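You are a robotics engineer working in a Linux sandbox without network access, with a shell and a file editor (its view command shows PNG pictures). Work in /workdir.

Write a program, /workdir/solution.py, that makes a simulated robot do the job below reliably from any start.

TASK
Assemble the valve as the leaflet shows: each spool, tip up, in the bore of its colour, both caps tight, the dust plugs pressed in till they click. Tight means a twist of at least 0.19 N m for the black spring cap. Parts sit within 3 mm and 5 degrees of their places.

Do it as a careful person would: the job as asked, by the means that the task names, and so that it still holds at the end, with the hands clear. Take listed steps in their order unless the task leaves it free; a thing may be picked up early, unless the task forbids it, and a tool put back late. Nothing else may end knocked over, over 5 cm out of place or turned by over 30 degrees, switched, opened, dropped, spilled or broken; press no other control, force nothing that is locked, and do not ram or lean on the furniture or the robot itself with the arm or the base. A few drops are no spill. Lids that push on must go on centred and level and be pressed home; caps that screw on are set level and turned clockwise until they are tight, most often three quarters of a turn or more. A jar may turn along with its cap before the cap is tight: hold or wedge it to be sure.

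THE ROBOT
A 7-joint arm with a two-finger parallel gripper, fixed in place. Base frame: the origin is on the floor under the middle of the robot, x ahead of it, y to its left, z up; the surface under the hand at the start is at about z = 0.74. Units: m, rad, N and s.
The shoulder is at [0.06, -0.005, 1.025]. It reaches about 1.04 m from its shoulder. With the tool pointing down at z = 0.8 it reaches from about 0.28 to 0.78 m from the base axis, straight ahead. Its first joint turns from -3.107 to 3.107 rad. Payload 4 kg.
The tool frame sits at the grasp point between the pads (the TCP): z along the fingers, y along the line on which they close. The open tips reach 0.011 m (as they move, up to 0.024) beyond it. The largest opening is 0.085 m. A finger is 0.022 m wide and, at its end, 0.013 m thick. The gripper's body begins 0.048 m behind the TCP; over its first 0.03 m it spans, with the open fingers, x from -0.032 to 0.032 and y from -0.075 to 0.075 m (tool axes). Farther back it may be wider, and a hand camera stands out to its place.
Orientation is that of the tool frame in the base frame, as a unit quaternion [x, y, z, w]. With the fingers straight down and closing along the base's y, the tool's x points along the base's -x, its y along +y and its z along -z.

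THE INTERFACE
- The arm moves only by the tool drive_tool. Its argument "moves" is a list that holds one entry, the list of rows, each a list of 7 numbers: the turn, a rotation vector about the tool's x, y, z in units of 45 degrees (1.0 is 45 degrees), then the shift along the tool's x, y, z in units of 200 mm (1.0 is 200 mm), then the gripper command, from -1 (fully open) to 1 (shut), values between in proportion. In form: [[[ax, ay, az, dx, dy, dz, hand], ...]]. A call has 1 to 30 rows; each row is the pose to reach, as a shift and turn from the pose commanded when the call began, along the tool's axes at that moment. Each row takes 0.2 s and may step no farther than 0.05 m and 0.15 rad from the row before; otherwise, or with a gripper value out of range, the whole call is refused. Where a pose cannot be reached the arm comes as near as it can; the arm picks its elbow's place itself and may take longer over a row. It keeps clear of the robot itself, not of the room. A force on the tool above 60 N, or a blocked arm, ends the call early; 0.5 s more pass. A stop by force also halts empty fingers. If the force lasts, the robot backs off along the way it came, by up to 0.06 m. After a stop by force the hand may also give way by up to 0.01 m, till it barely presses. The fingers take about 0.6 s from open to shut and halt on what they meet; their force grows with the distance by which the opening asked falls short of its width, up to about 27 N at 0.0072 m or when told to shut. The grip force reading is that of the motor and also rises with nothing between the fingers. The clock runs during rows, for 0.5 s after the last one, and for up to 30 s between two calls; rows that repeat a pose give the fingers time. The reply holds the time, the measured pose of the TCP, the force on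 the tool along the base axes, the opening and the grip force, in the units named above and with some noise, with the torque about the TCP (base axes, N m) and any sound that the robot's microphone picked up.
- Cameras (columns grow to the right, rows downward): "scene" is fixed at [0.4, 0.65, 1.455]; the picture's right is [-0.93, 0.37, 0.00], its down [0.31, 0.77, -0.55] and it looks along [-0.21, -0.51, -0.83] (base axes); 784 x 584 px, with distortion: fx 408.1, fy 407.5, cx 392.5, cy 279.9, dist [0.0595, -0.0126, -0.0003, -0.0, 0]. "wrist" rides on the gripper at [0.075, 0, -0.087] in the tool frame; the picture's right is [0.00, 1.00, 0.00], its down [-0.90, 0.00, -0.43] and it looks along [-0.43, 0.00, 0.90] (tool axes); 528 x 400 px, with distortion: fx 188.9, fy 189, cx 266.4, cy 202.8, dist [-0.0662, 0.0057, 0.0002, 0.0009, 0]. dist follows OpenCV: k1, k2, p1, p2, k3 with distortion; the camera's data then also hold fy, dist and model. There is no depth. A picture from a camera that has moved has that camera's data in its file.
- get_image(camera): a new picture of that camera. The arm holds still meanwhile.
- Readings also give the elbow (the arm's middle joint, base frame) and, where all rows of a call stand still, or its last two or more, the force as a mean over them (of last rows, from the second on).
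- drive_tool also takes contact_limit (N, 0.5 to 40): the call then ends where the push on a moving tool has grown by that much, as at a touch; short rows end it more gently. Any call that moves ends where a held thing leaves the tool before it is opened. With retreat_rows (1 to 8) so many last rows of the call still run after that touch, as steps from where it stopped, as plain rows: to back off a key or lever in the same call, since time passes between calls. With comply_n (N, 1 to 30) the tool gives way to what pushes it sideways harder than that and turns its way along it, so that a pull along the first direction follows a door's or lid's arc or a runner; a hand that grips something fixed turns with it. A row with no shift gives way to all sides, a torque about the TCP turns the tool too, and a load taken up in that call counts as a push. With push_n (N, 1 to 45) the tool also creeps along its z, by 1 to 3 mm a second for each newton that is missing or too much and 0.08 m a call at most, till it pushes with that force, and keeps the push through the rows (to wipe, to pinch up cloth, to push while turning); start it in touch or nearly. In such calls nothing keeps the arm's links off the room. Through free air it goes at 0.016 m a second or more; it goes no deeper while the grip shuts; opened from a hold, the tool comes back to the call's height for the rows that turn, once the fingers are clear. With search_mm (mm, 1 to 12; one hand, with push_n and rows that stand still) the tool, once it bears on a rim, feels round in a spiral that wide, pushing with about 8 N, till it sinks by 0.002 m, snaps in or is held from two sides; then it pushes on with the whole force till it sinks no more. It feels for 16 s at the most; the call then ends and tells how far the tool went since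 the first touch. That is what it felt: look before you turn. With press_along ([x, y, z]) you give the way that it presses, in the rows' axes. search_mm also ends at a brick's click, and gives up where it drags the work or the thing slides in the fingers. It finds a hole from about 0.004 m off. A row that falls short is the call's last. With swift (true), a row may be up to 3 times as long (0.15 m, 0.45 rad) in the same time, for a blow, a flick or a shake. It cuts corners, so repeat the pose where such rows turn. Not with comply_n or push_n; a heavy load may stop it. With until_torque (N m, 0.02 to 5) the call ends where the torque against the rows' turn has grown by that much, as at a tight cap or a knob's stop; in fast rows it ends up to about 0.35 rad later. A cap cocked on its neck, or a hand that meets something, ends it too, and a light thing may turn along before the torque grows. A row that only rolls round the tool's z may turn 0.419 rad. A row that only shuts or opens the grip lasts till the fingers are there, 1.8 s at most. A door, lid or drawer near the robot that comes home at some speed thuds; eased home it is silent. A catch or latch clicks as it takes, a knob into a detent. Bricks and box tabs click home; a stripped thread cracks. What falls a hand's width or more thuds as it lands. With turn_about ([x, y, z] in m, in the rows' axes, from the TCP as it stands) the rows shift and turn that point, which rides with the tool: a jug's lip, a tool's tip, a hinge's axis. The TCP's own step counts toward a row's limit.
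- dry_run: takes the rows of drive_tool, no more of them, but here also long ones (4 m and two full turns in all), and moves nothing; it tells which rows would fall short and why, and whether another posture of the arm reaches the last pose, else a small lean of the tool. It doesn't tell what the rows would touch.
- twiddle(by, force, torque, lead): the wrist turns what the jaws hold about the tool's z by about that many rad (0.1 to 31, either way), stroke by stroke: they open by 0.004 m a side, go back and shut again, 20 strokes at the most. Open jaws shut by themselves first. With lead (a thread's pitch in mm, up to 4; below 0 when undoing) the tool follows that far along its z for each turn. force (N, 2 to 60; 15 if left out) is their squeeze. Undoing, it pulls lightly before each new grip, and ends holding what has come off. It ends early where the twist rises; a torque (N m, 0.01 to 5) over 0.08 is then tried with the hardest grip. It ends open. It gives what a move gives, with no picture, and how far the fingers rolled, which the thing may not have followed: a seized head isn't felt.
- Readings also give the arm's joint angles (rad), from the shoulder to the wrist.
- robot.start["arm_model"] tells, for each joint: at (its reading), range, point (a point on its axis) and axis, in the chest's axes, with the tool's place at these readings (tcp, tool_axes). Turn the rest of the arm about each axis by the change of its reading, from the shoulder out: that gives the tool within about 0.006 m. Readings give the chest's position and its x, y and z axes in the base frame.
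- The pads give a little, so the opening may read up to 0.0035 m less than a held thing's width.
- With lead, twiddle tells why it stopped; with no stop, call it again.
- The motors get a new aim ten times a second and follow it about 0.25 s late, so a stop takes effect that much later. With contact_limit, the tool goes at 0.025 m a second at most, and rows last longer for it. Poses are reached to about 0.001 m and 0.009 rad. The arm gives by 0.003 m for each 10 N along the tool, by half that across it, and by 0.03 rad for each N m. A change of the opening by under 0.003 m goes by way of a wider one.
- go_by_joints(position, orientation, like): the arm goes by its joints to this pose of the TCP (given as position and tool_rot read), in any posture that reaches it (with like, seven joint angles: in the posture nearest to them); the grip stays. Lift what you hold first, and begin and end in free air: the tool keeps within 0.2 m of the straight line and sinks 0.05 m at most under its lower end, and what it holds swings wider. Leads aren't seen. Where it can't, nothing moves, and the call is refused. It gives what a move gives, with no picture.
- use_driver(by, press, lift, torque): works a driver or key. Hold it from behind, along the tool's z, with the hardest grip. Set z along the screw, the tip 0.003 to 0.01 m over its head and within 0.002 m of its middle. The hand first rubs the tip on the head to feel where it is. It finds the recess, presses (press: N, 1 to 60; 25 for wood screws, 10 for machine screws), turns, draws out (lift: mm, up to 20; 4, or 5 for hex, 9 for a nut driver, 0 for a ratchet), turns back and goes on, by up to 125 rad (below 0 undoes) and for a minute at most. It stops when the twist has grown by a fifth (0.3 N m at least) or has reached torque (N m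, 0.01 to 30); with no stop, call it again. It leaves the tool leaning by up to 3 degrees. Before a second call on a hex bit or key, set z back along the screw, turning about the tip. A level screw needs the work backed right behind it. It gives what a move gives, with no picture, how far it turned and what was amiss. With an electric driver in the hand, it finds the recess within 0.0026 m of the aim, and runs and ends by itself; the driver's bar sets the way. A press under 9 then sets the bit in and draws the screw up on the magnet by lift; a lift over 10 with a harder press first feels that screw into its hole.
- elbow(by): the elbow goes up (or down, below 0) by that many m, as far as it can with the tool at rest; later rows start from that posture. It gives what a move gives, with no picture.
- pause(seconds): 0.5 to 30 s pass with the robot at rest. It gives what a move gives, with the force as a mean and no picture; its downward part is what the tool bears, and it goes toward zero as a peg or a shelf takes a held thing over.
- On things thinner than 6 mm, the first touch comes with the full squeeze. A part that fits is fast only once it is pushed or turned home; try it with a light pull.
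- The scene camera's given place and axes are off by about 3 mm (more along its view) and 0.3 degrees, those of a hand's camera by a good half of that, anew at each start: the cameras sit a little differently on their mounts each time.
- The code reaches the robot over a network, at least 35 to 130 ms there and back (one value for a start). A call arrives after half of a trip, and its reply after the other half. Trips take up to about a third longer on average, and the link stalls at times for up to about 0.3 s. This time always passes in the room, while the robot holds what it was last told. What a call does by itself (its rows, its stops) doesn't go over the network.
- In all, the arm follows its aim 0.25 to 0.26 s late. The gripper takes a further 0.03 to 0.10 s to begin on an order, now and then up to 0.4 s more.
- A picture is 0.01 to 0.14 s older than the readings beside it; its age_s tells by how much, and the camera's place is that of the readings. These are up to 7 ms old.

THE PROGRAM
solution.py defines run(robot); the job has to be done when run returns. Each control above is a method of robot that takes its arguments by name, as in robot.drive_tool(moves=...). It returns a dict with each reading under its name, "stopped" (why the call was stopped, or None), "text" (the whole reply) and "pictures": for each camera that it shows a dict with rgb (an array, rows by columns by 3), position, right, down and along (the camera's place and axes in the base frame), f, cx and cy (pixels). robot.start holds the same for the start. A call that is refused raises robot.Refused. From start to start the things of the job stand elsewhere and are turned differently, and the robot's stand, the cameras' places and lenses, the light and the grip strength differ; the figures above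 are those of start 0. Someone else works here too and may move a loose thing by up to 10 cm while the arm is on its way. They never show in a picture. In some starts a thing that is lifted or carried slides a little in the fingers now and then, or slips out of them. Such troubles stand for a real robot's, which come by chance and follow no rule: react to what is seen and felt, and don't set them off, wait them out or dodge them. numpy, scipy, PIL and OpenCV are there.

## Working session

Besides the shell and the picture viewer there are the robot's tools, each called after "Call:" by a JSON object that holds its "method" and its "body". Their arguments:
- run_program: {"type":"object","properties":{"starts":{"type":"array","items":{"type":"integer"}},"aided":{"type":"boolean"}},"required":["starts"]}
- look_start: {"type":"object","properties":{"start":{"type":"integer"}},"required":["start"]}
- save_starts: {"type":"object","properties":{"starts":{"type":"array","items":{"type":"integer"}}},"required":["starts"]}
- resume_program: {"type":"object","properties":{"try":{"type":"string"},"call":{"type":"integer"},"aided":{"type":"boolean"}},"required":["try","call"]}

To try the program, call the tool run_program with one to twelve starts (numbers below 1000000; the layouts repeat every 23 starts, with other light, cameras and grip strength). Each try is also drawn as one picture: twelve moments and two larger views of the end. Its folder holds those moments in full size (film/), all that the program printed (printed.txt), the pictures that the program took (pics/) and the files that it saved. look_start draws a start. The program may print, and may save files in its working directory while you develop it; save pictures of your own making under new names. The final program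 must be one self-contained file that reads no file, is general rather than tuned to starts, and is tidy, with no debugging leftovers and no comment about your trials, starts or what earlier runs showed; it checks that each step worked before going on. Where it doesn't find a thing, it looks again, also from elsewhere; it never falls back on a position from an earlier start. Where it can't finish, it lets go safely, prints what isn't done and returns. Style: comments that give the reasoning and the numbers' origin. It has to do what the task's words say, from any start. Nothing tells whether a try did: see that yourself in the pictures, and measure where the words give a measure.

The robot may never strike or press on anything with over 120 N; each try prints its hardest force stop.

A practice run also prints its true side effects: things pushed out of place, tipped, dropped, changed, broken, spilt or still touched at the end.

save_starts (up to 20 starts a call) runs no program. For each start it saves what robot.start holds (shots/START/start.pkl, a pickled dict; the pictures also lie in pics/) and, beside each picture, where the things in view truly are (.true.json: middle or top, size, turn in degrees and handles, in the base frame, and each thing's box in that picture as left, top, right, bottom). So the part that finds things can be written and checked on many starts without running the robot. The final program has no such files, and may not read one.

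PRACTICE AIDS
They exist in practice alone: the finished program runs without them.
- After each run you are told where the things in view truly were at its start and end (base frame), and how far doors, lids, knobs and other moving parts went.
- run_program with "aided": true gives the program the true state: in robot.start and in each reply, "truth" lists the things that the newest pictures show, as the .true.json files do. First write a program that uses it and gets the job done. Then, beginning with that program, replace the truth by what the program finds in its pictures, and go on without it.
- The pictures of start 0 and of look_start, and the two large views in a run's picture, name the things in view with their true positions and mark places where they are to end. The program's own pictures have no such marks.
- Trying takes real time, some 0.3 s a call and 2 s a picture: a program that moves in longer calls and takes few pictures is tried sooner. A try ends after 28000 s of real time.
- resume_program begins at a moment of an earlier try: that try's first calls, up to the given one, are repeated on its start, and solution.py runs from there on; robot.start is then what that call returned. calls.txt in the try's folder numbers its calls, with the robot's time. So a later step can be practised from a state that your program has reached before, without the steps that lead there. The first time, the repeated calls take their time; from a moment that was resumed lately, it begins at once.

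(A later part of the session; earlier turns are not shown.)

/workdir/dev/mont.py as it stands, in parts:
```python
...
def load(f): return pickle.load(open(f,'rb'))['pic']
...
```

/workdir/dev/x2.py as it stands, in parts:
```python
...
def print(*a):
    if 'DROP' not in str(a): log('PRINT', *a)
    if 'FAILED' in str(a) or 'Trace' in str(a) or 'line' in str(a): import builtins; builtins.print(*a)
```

Call:
{"method": "run_program", "body": {"starts": [23,25,27,29,31,33,35,37], "aided": true}}

```text
start 23: the program ran to its end; ended at 1180 s after 541 calls; force stops 0; side effects: none; picture: runs/021_start23/film.png
truly, at the start (base frame, m): blue-tipped spool middle [0.31, 0.611, 0.803], turned -18.0 degrees; orange wiper ring middle [0.182, 0.478, 0.744], turned 90.0 degrees; green spring middle [0.578, 0.305, 0.755], turned -4.0 degrees; yellow-tipped spool middle [0.243, 0.633, 0.803], turned -18.0 degrees; orange wiper ring middle [0.095, 0.559, 0.744], turned 76.0 degrees; green spring middle [0.302, 0.348, 0.755], turned -143.0 degrees; black spring cap middle [0.509, 0.437, 0.767], turned -142.0 degrees; black spring cap middle [0.369, 0.24, 0.767], turned 155.0 degrees; red dust plug middle [0.292, 0.446, 0.752], turned 43.0 degrees; red dust plug middle [0.557, 0.236, 0.752], turned -171.0 degrees; red dust plug middle [0.722, 0.17, 0.752], turned 96.0 degrees; dust plug rack middle [0.498, 0.145, 0.749], turned -45.0 degrees
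truly, at the end (base frame, m): black spring cap middle [0.473, 0.374, 0.853], turned 122.0 degrees; black spring cap middle [0.416, 0.431, 0.852], turned 157.0 degrees; red dust plug middle [0.37, 0.395, 0.829], turned -5.0 degrees; red dust plug middle [0.404, 0.361, 0.829], turned -150.0 degrees; red dust plug middle [0.438, 0.327, 0.829], turned 122.0 degrees; dust plug rack middle [0.498, 0.145, 0.749], turned -45.0 degrees; leaflet middle [0.597, 0.646, 0.873], turned -37.0 degrees; graded spool pallet middle [0.277, 0.622, 0.757], turned -18.0 degrees

start 25: the program ran to its end; ended at 318 s after 105 calls; force stops 0; side effects: none; picture: runs/021_start25/film.png
truly, at the start (base frame, m): blue-tipped spool middle [0.316, 0.679, 0.803], turned -25.0 degrees; orange wiper ring middle [0.173, 0.542, 0.744], turned -138.0 degrees; green spring middle [0.097, 0.657, 0.755], turned 64.0 degrees; yellow-tipped spool middle [0.253, 0.709, 0.803], turned -25.0 degrees; orange wiper ring middle [0.428, 0.585, 0.744], turned -86.0 degrees; green spring middle [0.285, 0.34, 0.755], turned -127.0 degrees; black spring cap middle [0.612, 0.257, 0.767], turned -61.0 degrees; black spring cap middle [0.539, 0.546, 0.767], turned 4.0 degrees; red dust plug middle [0.357, 0.392, 0.752], turned -139.0 degrees; red dust plug middle [0.54, 0.372, 0.752], turned 168.0 degrees; red dust plug middle [0.555, 0.444, 0.752], turned -71.0 degrees
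truly, at the end (base frame, m): blue-tipped spool middle [0.296, 0.637, 0.778], turned -22.0 degrees; orange wiper ring middle [0.173, 0.542, 0.744], turned -138.0 degrees; green spring middle [0.097, 0.657, 0.755], turned 64.0 degrees; yellow-tipped spool middle [0.253, 0.709, 0.803], turned -25.0 degrees; orange wiper ring middle [0.428, 0.585, 0.744], turned -86.0 degrees; green spring middle [0.285, 0.34, 0.755], turned -127.0 degrees; black spring cap middle [0.612, 0.257, 0.767], turned -61.0 degrees; black spring cap middle [0.539, 0.546, 0.767], turned 4.0 degrees; red dust plug middle [0.357, 0.392, 0.752], turned -139.0 degrees; red dust plug middle [0.54, 0.372, 0.752], turned 168.0 degrees; red dust plug middle [0.555, 0.444, 0.752], turned -71.0 degrees; graded spool pallet middle [0.285, 0.694, 0.757], turned -25.0 degrees
FAILED the blue spool couldn't be fitted

start 27: the program ran to its end; ended at 22 s after 12 calls; force stops 0; side effects: none; picture: runs/021_start27/film.png
truly, at the start (base frame, m): blue-tipped spool middle [0.406, 0.54, 0.803], turned -69.0 degrees; orange wiper ring middle [0.38, 0.448, 0.744], turned -30.0 degrees; green spring middle [0.59, 0.403, 0.755], turned 3.0 degrees; yellow-tipped spool middle [0.381, 0.606, 0.803], turned -69.0 degrees; orange wiper ring middle [0.28, 0.329, 0.744], turned -79.0 degrees; green spring middle [0.218, 0.4, 0.755], turned -154.0 degrees; black spring cap middle [0.481, 0.072, 0.767], turned -137.0 degrees; black spring cap middle [0.614, -0.054, 0.767], turned -65.0 degrees; red dust plug middle [0.41, 0.233, 0.752], turned -115.0 degrees; red dust plug middle [0.717, 0.188, 0.752], turned -13.0 degrees; red dust plug middle [0.707, 0.066, 0.752], turned -78.0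 degrees; dust plug rack middle [0.569, 0.074, 0.749], turned -45.0 degrees
truly, at the end (base frame, m): blue-tipped spool middle [0.406, 0.54, 0.803], turned -69.0 degrees; orange wiper ring middle [0.38, 0.448, 0.744], turned -30.0 degrees; green spring middle [0.59, 0.403, 0.755], turned 3.0 degrees; yellow-tipped spool middle [0.381, 0.606, 0.803], turned -69.0 degrees; orange wiper ring middle [0.28, 0.329, 0.744], turned -79.0 degrees; green spring middle [0.218, 0.4, 0.755], turned -154.0 degrees; black spring cap middle [0.481, 0.072, 0.767], turned -137.0 degrees; black spring cap middle [0.614, -0.054, 0.767], turned -65.0 degrees; red dust plug middle [0.41, 0.233, 0.752], turned -115.0 degrees; red dust plug middle [0.717, 0.188, 0.752], turned -13.0 degrees; red dust plug middle [0.707, 0.066, 0.752], turned -78.0 degrees; graded spool pallet middle [0.394, 0.573, 0.757], turned -69.0 degrees; dust plug rack middle [0.569, 0.074, 0.749], turned -45.0 degrees; leaflet middle [0.749, 0.447, 0.873], turned -43.0 degrees

start 29: the program ran to its end; ended at 1343 s after 634 calls; force stops 0; side effects: vv cap1 on the floor; picture: runs/021_start29/film.png
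truly, at the start (base frame, m): blue-tipped spool middle [0.514, 0.415, 0.803], turned -108.0 degrees; orange wiper ring middle [0.374, 0.513, 0.744], turned -66.0 degrees; green spring middle [0.298, 0.46, 0.755], turned 109.0 degrees; yellow-tipped spool middle [0.535, 0.482, 0.803], turned -108.0 degrees; orange wiper ring middle [0.335, 0.387, 0.744], turned -41.0 degrees; green spring middle [0.296, 0.196, 0.755], turned 90.0 degrees; black spring cap middle [0.383, 0.131, 0.767], turned -37.0 degrees; black spring cap middle [0.333, -0.175, 0.767], turned -120.0 degrees; red dust plug middle [0.477, -0.038, 0.752], turned 18.0 degrees; red dust plug middle [0.354, 0.242, 0.752], turned -18.0 degrees; red dust plug middle [0.57, 0.119, 0.752], turned -60.0 degrees; dust plug rack middle [0.355, -0.05, 0.749], turned -90.0 degrees
truly, at the end (base frame, m): orange wiper ring middle [0.499, 0.13, 0.839], turned -108.0 degrees; green spring middle [0.5, 0.13, 0.859], turned 63.0 degrees; yellow-tipped spool middle [0.499, 0.13, 0.811], turned 166.0 degrees; black spring cap middle [0.499, 0.21, 0.853], turned -22.0 degrees; black spring cap middle [0.655, -0.542, 0.022], turned -67.0 degrees; red dust plug middle [0.441, 0.17, 0.829], turned 40.0 degrees; red dust plug middle [0.441, 0.122, 0.829], turned -33.0 degrees; red dust plug middle [0.441, 0.218, 0.829], turned -29.0 degrees; dust plug rack middle [0.355, -0.05, 0.749], turned -90.0 degrees; leaflet middle [0.776, 0.147, 0.873], turned -87.0 degrees; graded spool pallet middle [0.524, 0.448, 0.757], turned -108.0 degrees
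FAILED the spring cap couldn't be fitted

start 31: the program ran to its end; ended at 1035 s after 496 calls; force stops 0; side effects: none; picture: runs/021_start31/film.png
truly, at the start (base frame, m): blue-tipped spool middle [0.375, 0.633, 0.803], turned -68.0 degrees; orange wiper ring middle [0.273, 0.527, 0.744], turned 133.0 degrees; green spring middle [0.244, 0.328, 0.755], turned -32.0 degrees; yellow-tipped spool middle [0.349, 0.698, 0.803], turned -68.0 degrees; orange wiper ring middle [0.306, 0.364, 0.744], turned -141.0 degrees; green spring middle [0.137, 0.497, 0.755], turned -91.0 degrees; black spring cap middle [0.31, 0.251, 0.767], turned -64.0 degrees; black spring cap middle [0.703, 0.211, 0.767], turned -119.0 degrees; red dust plug middle [0.545, 0.341, 0.752], turned 115.0 degrees; red dust plug middle [0.688, 0.36, 0.752], turned -79.0 degrees; red dust plug middle [0.528, 0.21, 0.752], turned -95.0 degrees; dust plug rack middle [0.463, 0.18, 0.749], turned -45.0 degrees
truly, at the end (base frame, m): black spring cap middle [0.438, 0.409, 0.852], turned 161.0 degrees; black spring cap middle [0.381, 0.466, 0.853], turned -79.0 degrees; red dust plug middle [0.334, 0.431, 0.829], turned 137.0 degrees; red dust plug middle [0.402, 0.363, 0.829], turned -62.0 degrees; red dust plug middle [0.368, 0.397, 0.829], turned -68.0 degrees; dust plug rack middle [0.463, 0.18, 0.749], turned -45.0 degrees; graded spool pallet middle [0.362, 0.666, 0.757], turned -68.0 degrees; leaflet middle [0.648, 0.649, 0.873], turned -45.0 degrees

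start 33: the program ran to its end; ended at 1659 s after 698 calls; force stops 0; side effects: vv cap0 on the floor; picture: runs/021_start33/film.png
truly, at the start (base frame, m): blue-tipped spool middle [0.441, 0.422, 0.803], turned -56.0 degrees; orange wiper ring middle [0.359, 0.367, 0.744], turned 173.0 degrees; green spring middle [0.492, 0.097, 0.755], turned 70.0 degrees; yellow-tipped spool middle [0.402, 0.48, 0.803], turned -56.0 degrees; orange wiper ring middle [0.298, 0.344, 0.744], turned 166.0 degrees; green spring middle [0.606, 0.281, 0.755], turned -25.0 degrees; black spring cap middle [0.451, 0.182, 0.767], turned -158.0 degrees; black spring cap middle [0.668, 0.017, 0.767], turned 32.0 degrees; red dust plug middle [0.665, -0.156, 0.752], turned -146.0 degrees; red dust plug middle [0.487, 0.006, 0.752], turned -86.0 degrees; red dust plug middle [0.685, 0.217, 0.752], turned 141.0 degrees; dust plug rack middle [0.569, 0.004, 0.749], turned -45.0 degrees
truly, at the end (base frame, m): yellow-tipped spool middle [0.544, 0.233, 0.811], turned -87.0 degrees; orange wiper ring middle [0.544, 0.233, 0.839], turned 136.0 degrees; green spring middle [0.543, 0.233, 0.859], turned -154.0 degrees; black spring cap middle [-0.022, -0.454, 0.022], turned -30.0 degrees; black spring cap middle [0.487, 0.289, 0.853], turned 72.0 degrees; red dust plug middle [0.474, 0.22, 0.829], turned -103.0 degrees; red dust plug middle [0.44, 0.254, 0.829], turned -68.0 degrees; red dust plug middle [0.508, 0.186, 0.829], turned 144.0 degrees; dust plug rack middle [0.569, 0.004, 0.749], turned -45.0 degrees; graded spool pallet middle [0.422, 0.451, 0.757], turned -56.0 degrees; leaflet middle [0.644, 0.493, 0.873], turned -38.0 degrees
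FAILED the spring cap couldn't be fitted

start 35: the program ran to its end; ended at 825 s after 359 calls; force stops 0; side effects: none; picture: runs/021_start35/film.png
truly, at the start (base frame, m): blue-tipped spool middle [0.164, 0.676, 0.803], turned -56.0 degrees; orange wiper ring middle [-0.065, 0.586, 0.744], turned -167.0 degrees; green spring middle [0.257, 0.347, 0.755], turned -39.0 degrees; yellow-tipped spool middle [0.125, 0.734, 0.803], turned -56.0 degrees; orange wiper ring middle [0.211, 0.603, 0.744], turned -25.0 degrees; green spring middle [0.296, 0.594, 0.755], turned 74.0 degrees; black spring cap middle [0.331, 0.53, 0.767], turned -103.0 degrees; black spring cap middle [0.434, 0.28, 0.767], turned 140.0 degrees; red dust plug middle [0.606, 0.274, 0.752], turned 15.0 degrees; red dust plug middle [0.511, 0.172, 0.752], turned -5.0 degrees; red dust plug middle [0.458, 0.408, 0.752], turned 37.0 degrees; dust plug rack middle [0.357, 0.216, 0.749], turned -45.0 degrees
truly, at the end (base frame, m): black spring cap middle [0.332, 0.445, 0.853], turned -172.0 degrees; black spring cap middle [0.275, 0.501, 0.853], turned 173.0 degrees; red dust plug middle [0.262, 0.432, 0.829], turned 45.0 degrees; red dust plug middle [0.296, 0.398, 0.829], turned 32.0 degrees; red dust plug middle [0.228, 0.466, 0.829], turned 61.0 degrees; dust plug rack middle [0.357, 0.216, 0.749], turned -45.0 degrees; leaflet middle [0.51, 0.642, 0.873], turned -49.0 degrees; graded spool pallet middle [0.145, 0.705, 0.757], turned -56.0 degrees

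start 37: the program ran to its end; ended at 5893 s after 2987 calls; force stops 0; side effects: none; picture: runs/021_start37/film.png
truly, at the start (base frame, m): blue-tipped spool middle [0.195, 0.542, 0.803], turned -9.0 degrees; orange wiper ring middle [0.262, 0.782, 0.744], turned 128.0 degrees; green spring middle [0.3, 0.638, 0.755], turned 162.0 degrees; yellow-tipped spool middle [0.126, 0.553, 0.803], turned -9.0 degrees; orange wiper ring middle [0.32, 0.347, 0.744], turned -144.0 degrees; green spring middle [0.536, 0.357, 0.755], turned 52.0 degrees; black spring cap middle [0.543, 0.209, 0.767], turned 121.0 degrees; black spring cap middle [0.397, 0.148, 0.767], turned -116.0 degrees; red dust plug middle [0.289, 0.267, 0.752], turned -116.0 degrees; red dust plug middle [0.492, 0.431, 0.752], turned 1.0 degrees; red dust plug middle [0.253, 0.31, 0.752], turned 26.0 degrees; graded spool pallet middle [0.16, 0.547, 0.757], turned -9.0 degrees
truly, at the end (base frame, m): black spring cap middle [0.438, 0.409, 0.852], turned 151.0 degrees; black spring cap middle [0.381, 0.466, 0.853], turned -81.0 degrees; red dust plug middle [0.367, 0.336, 0.75], turned -133.0 degrees; red dust plug middle [0.206, 0.398, 0.75], turned 107.0 degrees; red dust plug middle [0.334, 0.431, 0.829], turned 25.0 degrees; graded spool pallet middle [0.16, 0.547, 0.757], turned -9.0 degrees; leaflet middle [0.567, 0.566, 0.873], turned -45.0 degrees; dust plug rack middle [0.463, 0.18, 0.749], turned -45.0 degrees
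FAILED the dust plug couldn't be fitted
FAILED the dust plug couldn't be fitted
```

```bash
cd /workdir && cat runs/021_start27/log.txt | cut -c1-260; cat runs/021_start27/printed.txt; ls runs/021_start27
```

```text
   0.0 >> survey 
   0.9      d1  z1.0742 err[0. 0. 0.] F[0.3  0.17 0.06] w0.0853  
   0.9 >> find_valve 
   0.9    find_valve -> <valve [520. 334.] -45.00>
   0.9 elbow {'by': 0.3} | None | out of reach, approached as far as the arm can: row 1 [0.4271, 0.019, 1.0743]
  10.2      d29  z1.0183 err[ 0.39 -0.21 -0.47] F[ 0.13 -0.16 -0.06] w0.0853  
  10.2    pic 0
  14.2      d16  z0.9757 err[ 0.38  0.03 -0.92] F[-0.04  0.17 -0.24] w0.0853  
  14.2    pic 1
  16.5      d16  z0.9959 err[  54.44 -137.66  -22.87] F[0.2 0.1 0.2] w0.0853  out of reach, approached as far as the arm can: row 6 (row 6: joint 1 at its end (1 is at the shoulder); short by 0.009 m and 0.0 rad)
  16.5 elbow {'by': 0.3} | None | out of reach, approached as far as the arm can: row 1 [0.3626, 0.3368, 0.9959]
  18.1      d12  z0.9966 err[  55.54 -137.06  -22.17] F[0.2 0.3 0.3] w0.0853  out of reach, approached as far as the arm can: row 1 (row 1: joint 1 at its end (1 is at the shoulder); short by 0.008 m and 0.017 rad)
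  18.1 !! survey Trouble("the arm didn't get to its place (it fell short)")
  18.1 PRINT Stopped: the arm didn't get to its place (it fell short).  Not done: blue spool at the blue bore, yellow spool at the yellow bore, wiper ring at the blue bore, wiper ring at the yellow bore, spring at the blue bore, spring at the yellow bore, spri
  18.1 >> withdraw 
  19.5      d4  z1.0266 err[-0.3  1.   0. ] F[1.  0.3 0.5] w0.0853  
  20.7      d3  z1.0316 err[0.  0.9 0. ] F[-0.28  0.12  0.19] w0.0853  
  21.9      d3  z1.0316 err[0.  0.9 0. ] F[-0.09 -0.04 -0.12] w0.0853  
  21.9 real 14 cpu 1
000.pkl
001.pkl
calls.txt
film
film.png
log.txt
pics
printed.txt
solution.py
```

```bash
cd /workdir && python3 dev/ep.py 021 25 | cut -c1-260 | head -80; cat dev/wrap.py
```

```text
38 BLUE SPOOL: DROP[331 654 997] seek (T9 296,637,778 t126) found[pool 309 684 789 L m0.56] 84take(pool,lean0,room6) no seek !!_choose_Lost('it_is_nowhere_in_sig seek seek !!_choose_Lost('it_is_nowhere_in_sig FAILED


# ======== dev logging (never in the final file)
import pickle, traceback, functools, time as _time
np.set_printoptions(suppress=True, precision=2, linewidth=200)
_LOG = []; _N = [0]; _J = [None]; _DEPTH = [0]
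def log(*a):
    j = _J[0]
    _LOG.append(f"{j.arm.reply['clock'] if j else 0:6.1f} " + ' '.join(str(x) for x in a))
def _fmt(x):
    if isinstance(x, Part): return f"<{x.kind.name} {x.foot*1e3} ax{x.axis[:2]*1e3} m{x.match:.2f} s{x.seen:.2f}>"
    if isinstance(x, Kind): return x.name
    if isinstance(x, View): return f"pic{getattr(x,'n','')}"
    if isinstance(x, Valve): return f"<valve {x.middle[:2]*1e3} {np.degrees(x.yaw):.2f}>"
    if isinstance(x, Grip): return f"<grip {x.point*1e3} sw{np.degrees(swing(x.point,x.heading)):.0f} lean{np.degrees(x.lean):.1f} op{x.opening*1e3:.0f} room{x.room*1e3:.1f}>"
    if isinstance(x, np.ndarray): return str(x*1e3) if x.size < 7 else '..'
    if isinstance(x, (float, np.floating)): return f"{x:.4f}"
    if isinstance(x, (tuple, list)): return '(' + ','.join(_fmt(y) for y in x[:8] if not isinstance(y, Box)) + ')'
    return str(x)[:60] if isinstance(x, (int, bool, str, np.bool_, type(None))) else ''
def _wrap(owner, name, enter=False):
    f = getattr(owner, name, None) if owner else globals().get(name)
    if f is None: return
    def g(*a, **k):
        if enter: log('>>', name, *[_fmt(x) for x in a])
        try: r = f(*a, **k)
        except Exception as e:
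            log('!!', name, repr(e)); raise
        if r is not None or not enter: log('  ', name, '->', _fmt(r))
        return r
    setattr(owner, name, g) if owner else globals().__setitem__(name, g)
class _Robot:
    def __init__(s, r): s._r = r; s.start = r.start; s.Refused = r.Refused; s.truth = r.start.get('truth'); s.pic = None
    def __getattr__(s, name):
        def call(**k):
            r = getattr(s._r, name)(**k)
            if r.get('truth'): s.truth = r['truth']
            if name == 'get_image': s.pic = list(r['pictures'].values())[0]
            elif name != 'drive_tool': log(name, k, '|', r['stopped'], '|', _extra(r), r.get('position'))
            return r
        return call
def _extra(r):
    known = ('clock','position','tool_rot','wrist_force','torque','grip_width','grip_force','joint','elbow','chest','stopped','mean force','truth')
    return ' | '.join(l for l in r['text'].split('\n') if not l.startswith(known))[:400]
_drive = Arm.drive
def _d(self, poses, **k):
    try: ok = _drive(self, poses, **k)
    except Trouble:
        log('  SLIP', f'd{len(poses)}', k or '', self.pose()[0] * 1e3, self.reply['stopped'], _extra(self.reply)); raise
    j = _J[0]; p, R = self.pose(); r = self.reply
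    ft = ''
    if j and j.held is not None and getattr(j, 'target', None) is not None and apart(p, j.target) < 0.07:
        h = turn(heading_and_lean(R)[0] * UP); ft = f"foot{(j.held.carried(p, R).foot - j.target) @ h * 1e3} Fh{self.force() @ h}"
    log(f"     d{len(poses)}", k or '', f"z{p[2]:.4f} err{(p-poses[-1][0])*1e3 if poses else ''}" , ft or f"F{self.force()}", f"w{r['grip_width']}", (r['stopped'] or '')[:50], _extra(r))
    return ok
Arm.drive = _d
_look = Job.look
def _l(self):
    v = _look(self); v.n = _N[0]; _N[0] += 1; log('   pic', v.n)
    pickle.dump({'pic': self.robot.pic, 'r': self.arm.reply, 'truth': self.robot.truth, 'mount': self.mount, 'tool': (v.tcp, v.tool),
                 'held': None if self.held is None else (self.held.kind.name, self.held.foot, self.held.axes),
                 'valve': self.bench and (self.bench.valve.middle, self.bench.valve.yaw), 'leaflet': self.bench and [tuple(b) for b in self.bench.leaflet],
                 'loose': self.bench and [(p.kind.name, p.foot, p.axes) for p in self.bench.loose],
                 'fitted': self.bench and [(p.kind.name, p.foot, p.axes) for p in self.bench.fitted]}, open(f'{v.n:03d}.pkl', 'wb'))
    return v
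Job.look = _l
for _n in ('plan_grip', 'plan_placing', 'fit_valve', 'plan_sweep', 'plan_parking'): _wrap(None, _n)
for _n in [n for n in vars(Job) if not n.startswith('_') and n not in ('look', 'look_from', 'held_now', 'run', 'rise', 'go')]:
    _wrap(Job, _n, enter=_n not in ('measure',))
_fit = Job.fit
def _f(self, place):
    self.target = self.bench.valve.place(*place, SEATS[self.held.kind].home); return _fit(self, place)
Job.fit = _f
_fs = Job.follow_slide
def _fs2(self):
    h = self.held; _fs(self)
    if self.held is not h: log('   SLID', (self.held.foot - h.foot) * 1e3)
Job.follow_slide = _fs2
_wrap(Bench, 'examine')
_search = Bench.search
def _s(self, views):
    before = list(self.loose); _search(self, views)
    for p in self.loose:
        if p not in before: log('   found', _fmt(p))
    m = [k.name for k in STOCK if self.missing(k) > 0]
    if m: log('   missing', m)
Bench.search = _s
_init = Job.__init__
def _i(self, robot): _init(self, robot); _J[0] = self
Job.__init__ = _i
_run = run
def run(robot):
    t = _time.time(); c = _time.process_time(); R = _Robot(robot)
    try: _run(R)
    except Exception:
        log(traceback.format_exc()); print(traceback.format_exc()[-700:])
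    finally:
        log('real', round(_time.time() - t), 'cpu', round(_time.process_time() - c))
        open('log.txt', 'w').write('\n'.join(_LOG))
```

```bash
cd /workdir && python3 - <<'EOF'
import pickle,glob,numpy as np
np.set_printoptions(suppress=True,precision=3,linewidth=200)
for s in sorted(glob.glob('shots/*/start.pkl'),key=lambda s:int(s.split('/')[1])):
    d=pickle.load(open(s,'rb'))
    print(s.split('/')[1], d['position'], np.array(d['joint angles']), d['elbow'], d['tool_rot'])
print(d['arm_model'])
for f in ['000','001']:
    p=pickle.load(open(f'runs/021_start27/{f}.pkl','rb')); print(p['r']['joint angles'],p['r']['elbow'],p['r']['position'])
EOF
cat runs/021_start27/calls.txt | cut -c1-200
```

```text
0 [0.4182, 0.1912, 1.0835] [ 0.066  0.274 -0.565  1.463  0.147  1.447  2.508] [0.1689, 0.0035, 1.4284] [0.0, 1.0, 0.0, 0.0]
1 [0.1571, 0.4133, 1.052] [1.337 0.283 0.002 1.504 0.    1.354 1.806] [0.0918, 0.1141, 1.4279] [0.0, 1.0, 0.0, 0.0]
2 [0.3485, 0.3, 1.0595] [ 0.726  0.264 -0.101  1.51   0.026  1.37   2.314] [0.1444, 0.0692, 1.431] [0.0, 1.0, 0.0, 0.0]
3 [0.4515, 0.2378, 1.073] [ 0.298  0.382 -0.375  1.325  0.138  1.461  2.477] [0.2102, 0.0403, 1.4155] [0.001, 1.0, 0.0, 0.0]
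4 [0.1138, 0.4181, 1.0476] [1.438 0.278 0.    1.524 0.    1.339 1.703] [0.0838, 0.1112, 1.4292] [0.0, 1.0, 0.0, 0.0]
5 [0.2906, 0.2388, 1.1249] [ 0.78   0.044 -0.019  1.564  0.     1.536  2.342] [0.0761, 0.0135, 1.4459] [0.0, 1.0, 0.0, 0.0]
6 [0.4148, -0.1294, 1.0997] [ 0.127  0.161  0.583  1.531 -0.089  1.477 -2.684] [0.1306, 0.0061, 1.442] [0.0, 1.0, 0.0, 0.0]
7 [0.26, 0.3792, 1.0936] [ 1.075  0.278 -0.012  1.377  0.003  1.487  2.056] [0.1211, 0.098, 1.4297] [0.0, 1.0, 0.0, 0.0]
8 [0.2833, 0.3407, 1.0729] [ 0.948  0.236 -0.051  1.501  0.012  1.405  2.143] [0.1202, 0.0765, 1.4338] [0.0, 1.0, 0.0, 0.0]
9 [0.5195, -0.1597, 1.0366] [ 0.103  0.49   0.728  1.346 -0.323  1.424 -2.531] [0.2605, 0.0127, 1.3935] [0.0, 1.0, 0.0, 0.0]
10 [0.4517, -0.0864, 1.1102] [ 0.031  0.208  0.325  1.426 -0.066  1.518 -2.85 ] [0.148, -0.0011, 1.4348] [0.0, 1.0, 0.0, 0.0]
11 [0.4563, 0.0565, 1.0308] [-0.621  0.445 -1.119  1.606  0.408  1.349  2.588] [0.1991, -0.1082, 1.4057] [0.0, 1.0, 0.0, 0.0]
12 [0.1536, 0.3929, 1.1202] [ 1.367  0.213  0.044  1.377 -0.009  1.552  1.819] [0.0859, 0.0866, 1.4393] [0.0, 1.0, 0.0, 0.0]
13 [0.2585, 0.273, 1.1212] [ 0.934  0.056 -0.005  1.56   0.     1.525  2.203] [0.0765, 0.0157, 1.4465] [0.0, 1.0, 0.0, 0.0]
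14 [0.3824, 0.2551, 1.1168] [ 0.553  0.239 -0.152  1.36   0.035  1.546  2.44 ] [0.1499, 0.0447, 1.4313] [0.0, 1.0, 0.0, 0.0]
15 [0.1767, 0.4246, 1.0285] [ 1.293  0.333 -0.009  1.51   0.003  1.299  1.84 ] [0.1036, 0.1313, 1.42] [0.0, 1.0, 0.0, 0.0]
16 [0.4154, 0.0975, 1.0506] [-0.667  0.431 -1.342  1.649  0.426  1.403  2.414] [0.1873, -0.1133, 1.4098] [0.0, 1.0, 0.0, 0.0]
17 [0.4095, 0.2198, 1.1091] [ 0.3    0.258 -0.351  1.372  0.089  1.525  2.498] [0.1602, 0.0253, 1.4321] [0.0, 1.0, 0.0, 0.0]
18 [0.4265, -0.176, 1.068] [ 0.093  0.264  0.719  1.538 -0.175  1.407 -2.503] [0.1739, 0.0001, 1.4295] [0.0, 1.0, 0.0, 0.0]
19 [0.4587, -0.0303, 1.0372] [ 2.176 -0.899  1.304  1.644  0.869  1.731  2.311] [0.2549, -0.2625, 1.2934] [0.0, 1.0, 0.0, 0.0]
20 [0.4518, 0.1343, 1.0333] [-0.321  0.415 -0.948  1.56   0.344  1.342  2.477] [0.2146, -0.063, 1.4128] [0.0, 1.0, 0.0, 0.0]
21 [0.4267, -0.0819, 1.1063] [ 0.253  0.154  0.574  1.518 -0.084  1.496 -2.82 ] [0.1273, 0.0111, 1.438] [0.0, 1.0, 0.0, 0.0]
22 [0.5018, -0.036, 1.0374] [-0.822  0.857 -1.625  1.452  0.864  1.689  2.447] [0.2641, -0.2424, 1.3059] [0.001, 1.0, 0.0, 0.001]
23 [0.4434, 0.1224, 1.0698] [-0.456  0.422 -1.138  1.501  0.382  1.463  2.452] [0.2025, -0.0827, 1.4119] [0.0, 1.0, 0.0, 0.0]
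24 [0.4321, 0.1572, 1.0949] [-0.347  0.405 -1.122  1.426  0.363  1.534  2.386] [0.2075, -0.0638, 1.4137] [0.0, 1.0, 0.0, 0.0]
25 [0.1068, 0.3605, 1.1115] [ 1.415  0.12  -0.024  1.52   0.003  1.501  1.7  ] [0.0722, 0.0487, 1.4438] [0.0, 1.0, 0.0, 0.0]
26 [0.4307, 0.2487, 1.0594] [ 0.298  0.365 -0.428  1.401  0.15   1.407  2.416] [0.2029, 0.037, 1.4197] [0.001, 1.0, 0.001, 0.0]
27 [0.4271, 0.0188, 1.0742] [ 2.138 -0.618  1.421  1.644  0.611  1.599  2.409] [0.1994, -0.1975, 1.3696] [0.0, 1.0, 0.0, 0.0]
28 [0.3054, 0.3438, 1.0616] [ 0.939  0.274 -0.012  1.485  0.003  1.382  2.19 ] [0.1282, 0.0881, 1.4308] [0.0, 1.0, 0.0, 0.0]
29 [0.4222, -0.044, 1.0816] [-2.311 -0.672 -1.33   1.58  -0.658  1.712 -2.208] [0.2326, 0.2062, 1.3497] [0.0, 1.0, 0.0, 0.001]
30 [0.1895, 0.4187, 1.0864] [ 1.271  0.304  0.005  1.365 -0.002  1.473  1.876] [0.1025, 0.1168, 1.4281] [0.0, 1.0, 0.0, 0.0]
31 [0.427, 0.171, 1.1124] [ 0.014  0.264 -0.571  1.382  0.141  1.536  2.569] [0.1675, -0.0061, 1.4319] [0.0, 1.0, 0.0, 0.0]
32 [0.4793, -0.0802, 1.0209] [ 0.67   0.632  1.471  1.602 -0.632  1.487 -2.302] [0.2664, 0.1526, 1.3587] [0.0, 1.0, 0.0, 0.0]
33 [0.5241, -0.1065, 1.0493] [ 0.243  0.463  0.763  1.354 -0.316  1.445 -2.635] [0.2491, 0.0385, 1.3973] [0.0, 1.0, 0.0, 0.001]
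34 [0.4601, -0.0035, 1.0909] [ 2.217 -0.738  1.377  1.504  0.737  1.751  2.398] [0.238, -0.2154, 1.3399] [0.0, 1.0, 0.0, 0.0]
35 [0.4385, 0.1377, 1.1063] [-0.428  0.431 -1.208  1.396  0.401  1.583  2.4  ] [0.2117, -0.0786, 1.4083] [0.0, 1.0, 0.0, 0.0]
36 [0.3031, 0.2228, 1.1175] [ 0.682  0.04  -0.058  1.59   0.002  1.513  2.402] [0.0769, 0.0058, 1.4464] [0.0, 1.0, 0.0, 0.0]
37 [0.2243, 0.3734, 1.0791] [ 1.131  0.234 -0.03   1.484  0.007  1.426  1.981] [0.1065, 0.0828, 1.4331] [0.0, 1.0, 0.0, 0.0]
38 [0.2279, 0.3723, 1.0699] [ 1.121  0.237 -0.031  1.508  0.007  1.396  1.99 ] [0.1107, 0.0863, 1.431] [0.0, 1.0, 0.0, 0.0]
39 [0.1209, 0.3561, 1.1259] [ 1.386  0.112 -0.014  1.484  0.002  1.546  1.744] [0.0745, 0.0443, 1.4435] [0.0, 1.0, 0.0, 0.0]
{'at': [1.38492, 0.11257, -0.01414, 1.48266, 0.00157, 1.54619, 1.74289], 'range': [[-3.05433, 3.05433], [-2.19911, 2.19911], [-3.05433, 3.05433], [0.03491, 2.53073], [-3.05433, 3.05433], [-2.04204, 2.04204], [-3.05433, 3.05433]], 'point': [[0.06, 0.0, -0.1284], [0.0653, -0.001, 0.0], [0.0759, 0.021, 0.209], [0.074, 0.0453, 0.4181], [0.1033, 0.2517, 0.413], [0.1213, 0.3561, 0.4104], [0.1211, 0.3562, 0.243]], 'axis': [[0.0, 0.0, 1.0], [-0.9828, 0.1848, 0.0], [-0.0207, -0.1104, -0.9937], [-0.9853, 0.171, 0.0016], [-0.1709, -0.985, 0.0245], [-0.9853, 0.171, 0.0001], [0.0001, -0.0001, 1.0]], 'slides': [False, False, False, False, False, False, False], 'tcp': [0.1211, 0.3562, 0.1009], 'tool_axes': [[-1.0, -0.0002, 0.0001], [-0.0002, 1.0, 0.0001], [-0.0001, 0.0001, -1.0]]}
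[3.021, -0.829, 2.398, 0.85, 0.506, 1.567, 0.368] [0.3677, -0.0183, 1.3122] [0.662, 0.121, 1.0183]
[2.74, -0.267, 2.093, 1.976, 0.262, 0.803, 0.017] [0.1626, -0.025, 1.4293] [0.4071, 0.2199, 0.9757]
1 0.9 s drive_tool
2 3.9 s elbow
3 10.2 s drive_tool
4 10.3 s get_image
5 14.2 s drive_tool
6 14.2 s get_image
7 16.5 s drive_tool
8 17.4 s elbow
9 18.1 s drive_tool
10 19.5 s drive_tool
11 20.7 s drive_tool
12 21.9 s drive_tool
```

View /workdir/runs/021_start27/film.png

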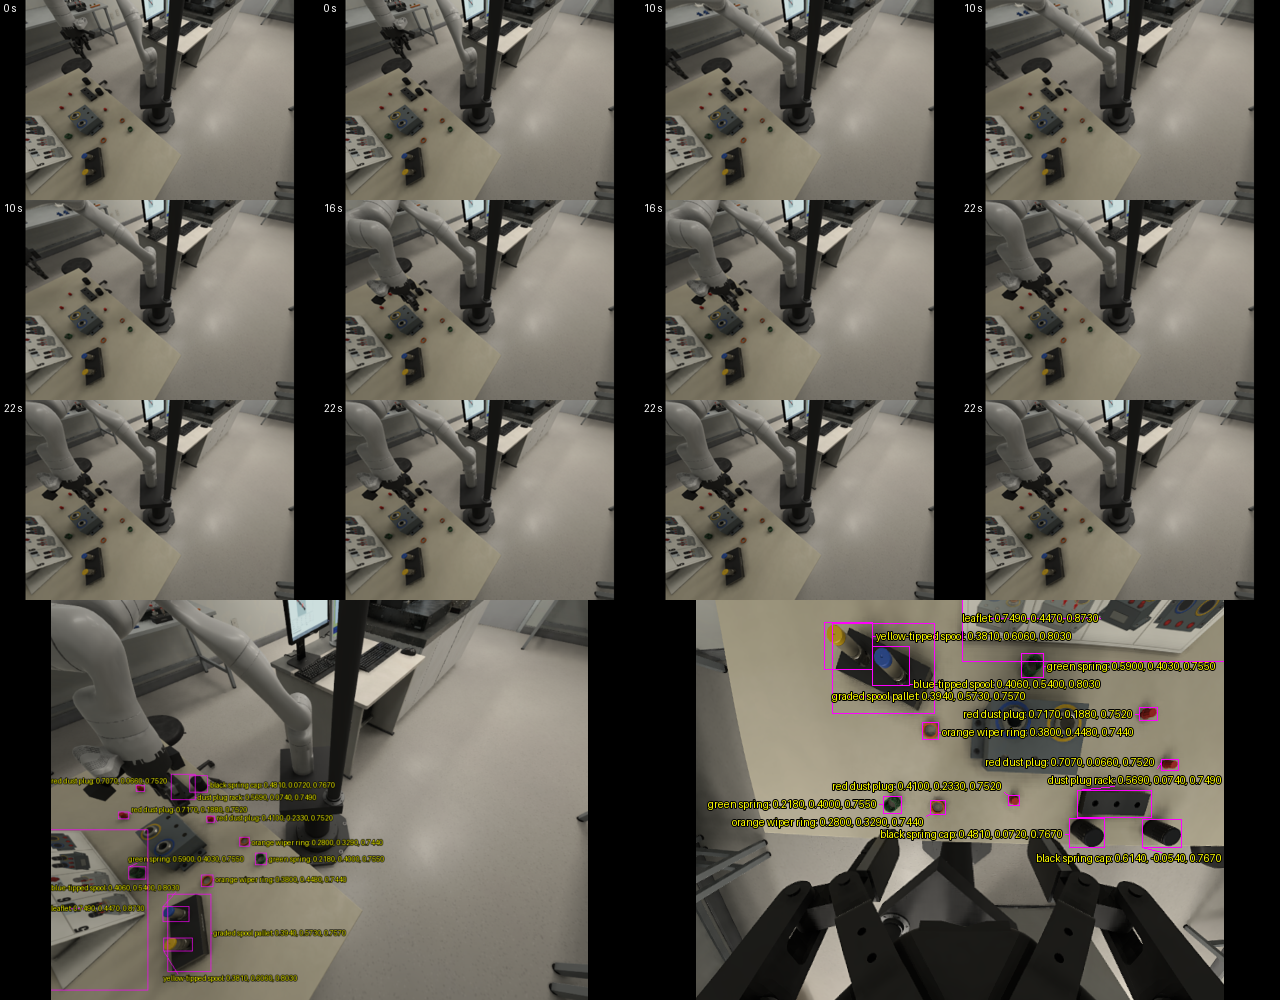

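Call:
{"method": "save_starts", "body": {"starts": [40,41,42,43,44,45,46,47,48,49,50,51,52,53,54,55,56,57,58,59]}}

```text
shots/40: start.pkl, pics/000_scene.true.json, pics/000_wrist.true.json
shots/41: start.pkl, pics/000_scene.true.json, pics/000_wrist.true.json
shots/42: start.pkl, pics/000_scene.true.json, pics/000_wrist.true.json
shots/43: start.pkl, pics/000_scene.true.json, pics/000_wrist.true.json
shots/44: start.pkl, pics/000_scene.true.json, pics/000_wrist.true.json
shots/45: start.pkl, pics/000_scene.true.json, pics/000_wrist.true.json
shots/46: start.pkl, pics/000_scene.true.json, pics/000_wrist.true.json
shots/47: start.pkl, pics/000_scene.true.json, pics/000_wrist.true.json
shots/48: start.pkl, pics/000_scene.true.json, pics/000_wrist.true.json
shots/49: start.pkl, pics/000_scene.true.json, pics/000_wrist.true.json
shots/50: start.pkl, pics/000_scene.true.json, pics/000_wrist.true.json
shots/51: start.pkl, pics/000_scene.true.json, pics/000_wrist.true.json
shots/52: start.pkl, pics/000_scene.true.json, pics/000_wrist.true.json
shots/53: start.pkl, pics/000_scene.true.json, pics/000_wrist.true.json
shots/54: start.pkl, pics/000_scene.true.json, pics/000_wrist.true.json
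shots/55: start.pkl, pics/000_scene.true.json, pics/000_wrist.true.json
shots/56: start.pkl, pics/000_scene.true.json, pics/000_wrist.true.json
shots/57: start.pkl, pics/000_scene.true.json, pics/000_wrist.true.json
shots/58: start.pkl, pics/000_scene.true.json, pics/000_wrist.true.json
shots/59: start.pkl, pics/000_scene.true.json, pics/000_wrist.true.json
```

Call:
{"method": "save_starts", "body": {"starts": [60,61,62,63,64,65,66,67,68,69,70,71,72,73,74,75,76,77,78,79]}}

```text
shots/60: start.pkl, pics/000_scene.true.json, pics/000_wrist.true.json
shots/61: start.pkl, pics/000_scene.true.json, pics/000_wrist.true.json
shots/62: start.pkl, pics/000_scene.true.json, pics/000_wrist.true.json
shots/63: start.pkl, pics/000_scene.true.json, pics/000_wrist.true.json
shots/64: start.pkl, pics/000_scene.true.json, pics/000_wrist.true.json
shots/65: start.pkl, pics/000_scene.true.json, pics/000_wrist.true.json
shots/66: start.pkl, pics/000_scene.true.json, pics/000_wrist.true.json
shots/67: start.pkl, pics/000_scene.true.json, pics/000_wrist.true.json
shots/68: start.pkl, pics/000_scene.true.json, pics/000_wrist.true.json
shots/69: start.pkl, pics/000_scene.true.json, pics/000_wrist.true.json
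shots/70: start.pkl, pics/000_scene.true.json, pics/000_wrist.true.json
shots/71: start.pkl, pics/000_scene.true.json, pics/000_wrist.true.json
shots/72: start.pkl, pics/000_scene.true.json, pics/000_wrist.true.json
shots/73: start.pkl, pics/000_scene.true.json, pics/000_wrist.true.json
shots/74: start.pkl, pics/000_scene.true.json, pics/000_wrist.true.json
shots/75: start.pkl, pics/000_scene.true.json, pics/000_wrist.true.json
shots/76: start.pkl, pics/000_scene.true.json, pics/000_wrist.true.json
shots/77: start.pkl, pics/000_scene.true.json, pics/000_wrist.true.json
shots/78: start.pkl, pics/000_scene.true.json, pics/000_wrist.true.json
shots/79: start.pkl, pics/000_scene.true.json, pics/000_wrist.true.json
```

Call:
{"method": "save_starts", "body": {"starts": [80,81,82,83,84,85,86,87,88,89,90,91,92,93,94,95,96,97,98,99]}}

```text
shots/80: start.pkl, pics/000_scene.true.json, pics/000_wrist.true.json
shots/81: start.pkl, pics/000_scene.true.json, pics/000_wrist.true.json
shots/82: start.pkl, pics/000_scene.true.json, pics/000_wrist.true.json
shots/83: start.pkl, pics/000_scene.true.json, pics/000_wrist.true.json
shots/84: start.pkl, pics/000_scene.true.json, pics/000_wrist.true.json
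shots/85: start.pkl, pics/000_scene.true.json, pics/000_wrist.true.json
shots/86: start.pkl, pics/000_scene.true.json, pics/000_wrist.true.json
shots/87: start.pkl, pics/000_scene.true.json, pics/000_wrist.true.json
shots/88: start.pkl, pics/000_scene.true.json, pics/000_wrist.true.json
shots/89: start.pkl, pics/000_scene.true.json, pics/000_wrist.true.json
shots/90: start.pkl, pics/000_scene.true.json, pics/000_wrist.true.json
shots/91: start.pkl, pics/000_scene.true.json, pics/000_wrist.true.json
shots/92: start.pkl, pics/000_scene.true.json, pics/000_wrist.true.json
shots/93: start.pkl, pics/000_scene.true.json, pics/000_wrist.true.json
shots/94: start.pkl, pics/000_scene.true.json, pics/000_wrist.true.json
shots/95: start.pkl, pics/000_scene.true.json, pics/000_wrist.true.json
shots/96: start.pkl, pics/000_scene.true.json, pics/000_wrist.true.json
shots/97: start.pkl, pics/000_scene.true.json, pics/000_wrist.true.json
shots/98: start.pkl, pics/000_scene.true.json, pics/000_wrist.true.json
shots/99: start.pkl, pics/000_scene.true.json, pics/000_wrist.true.json
```

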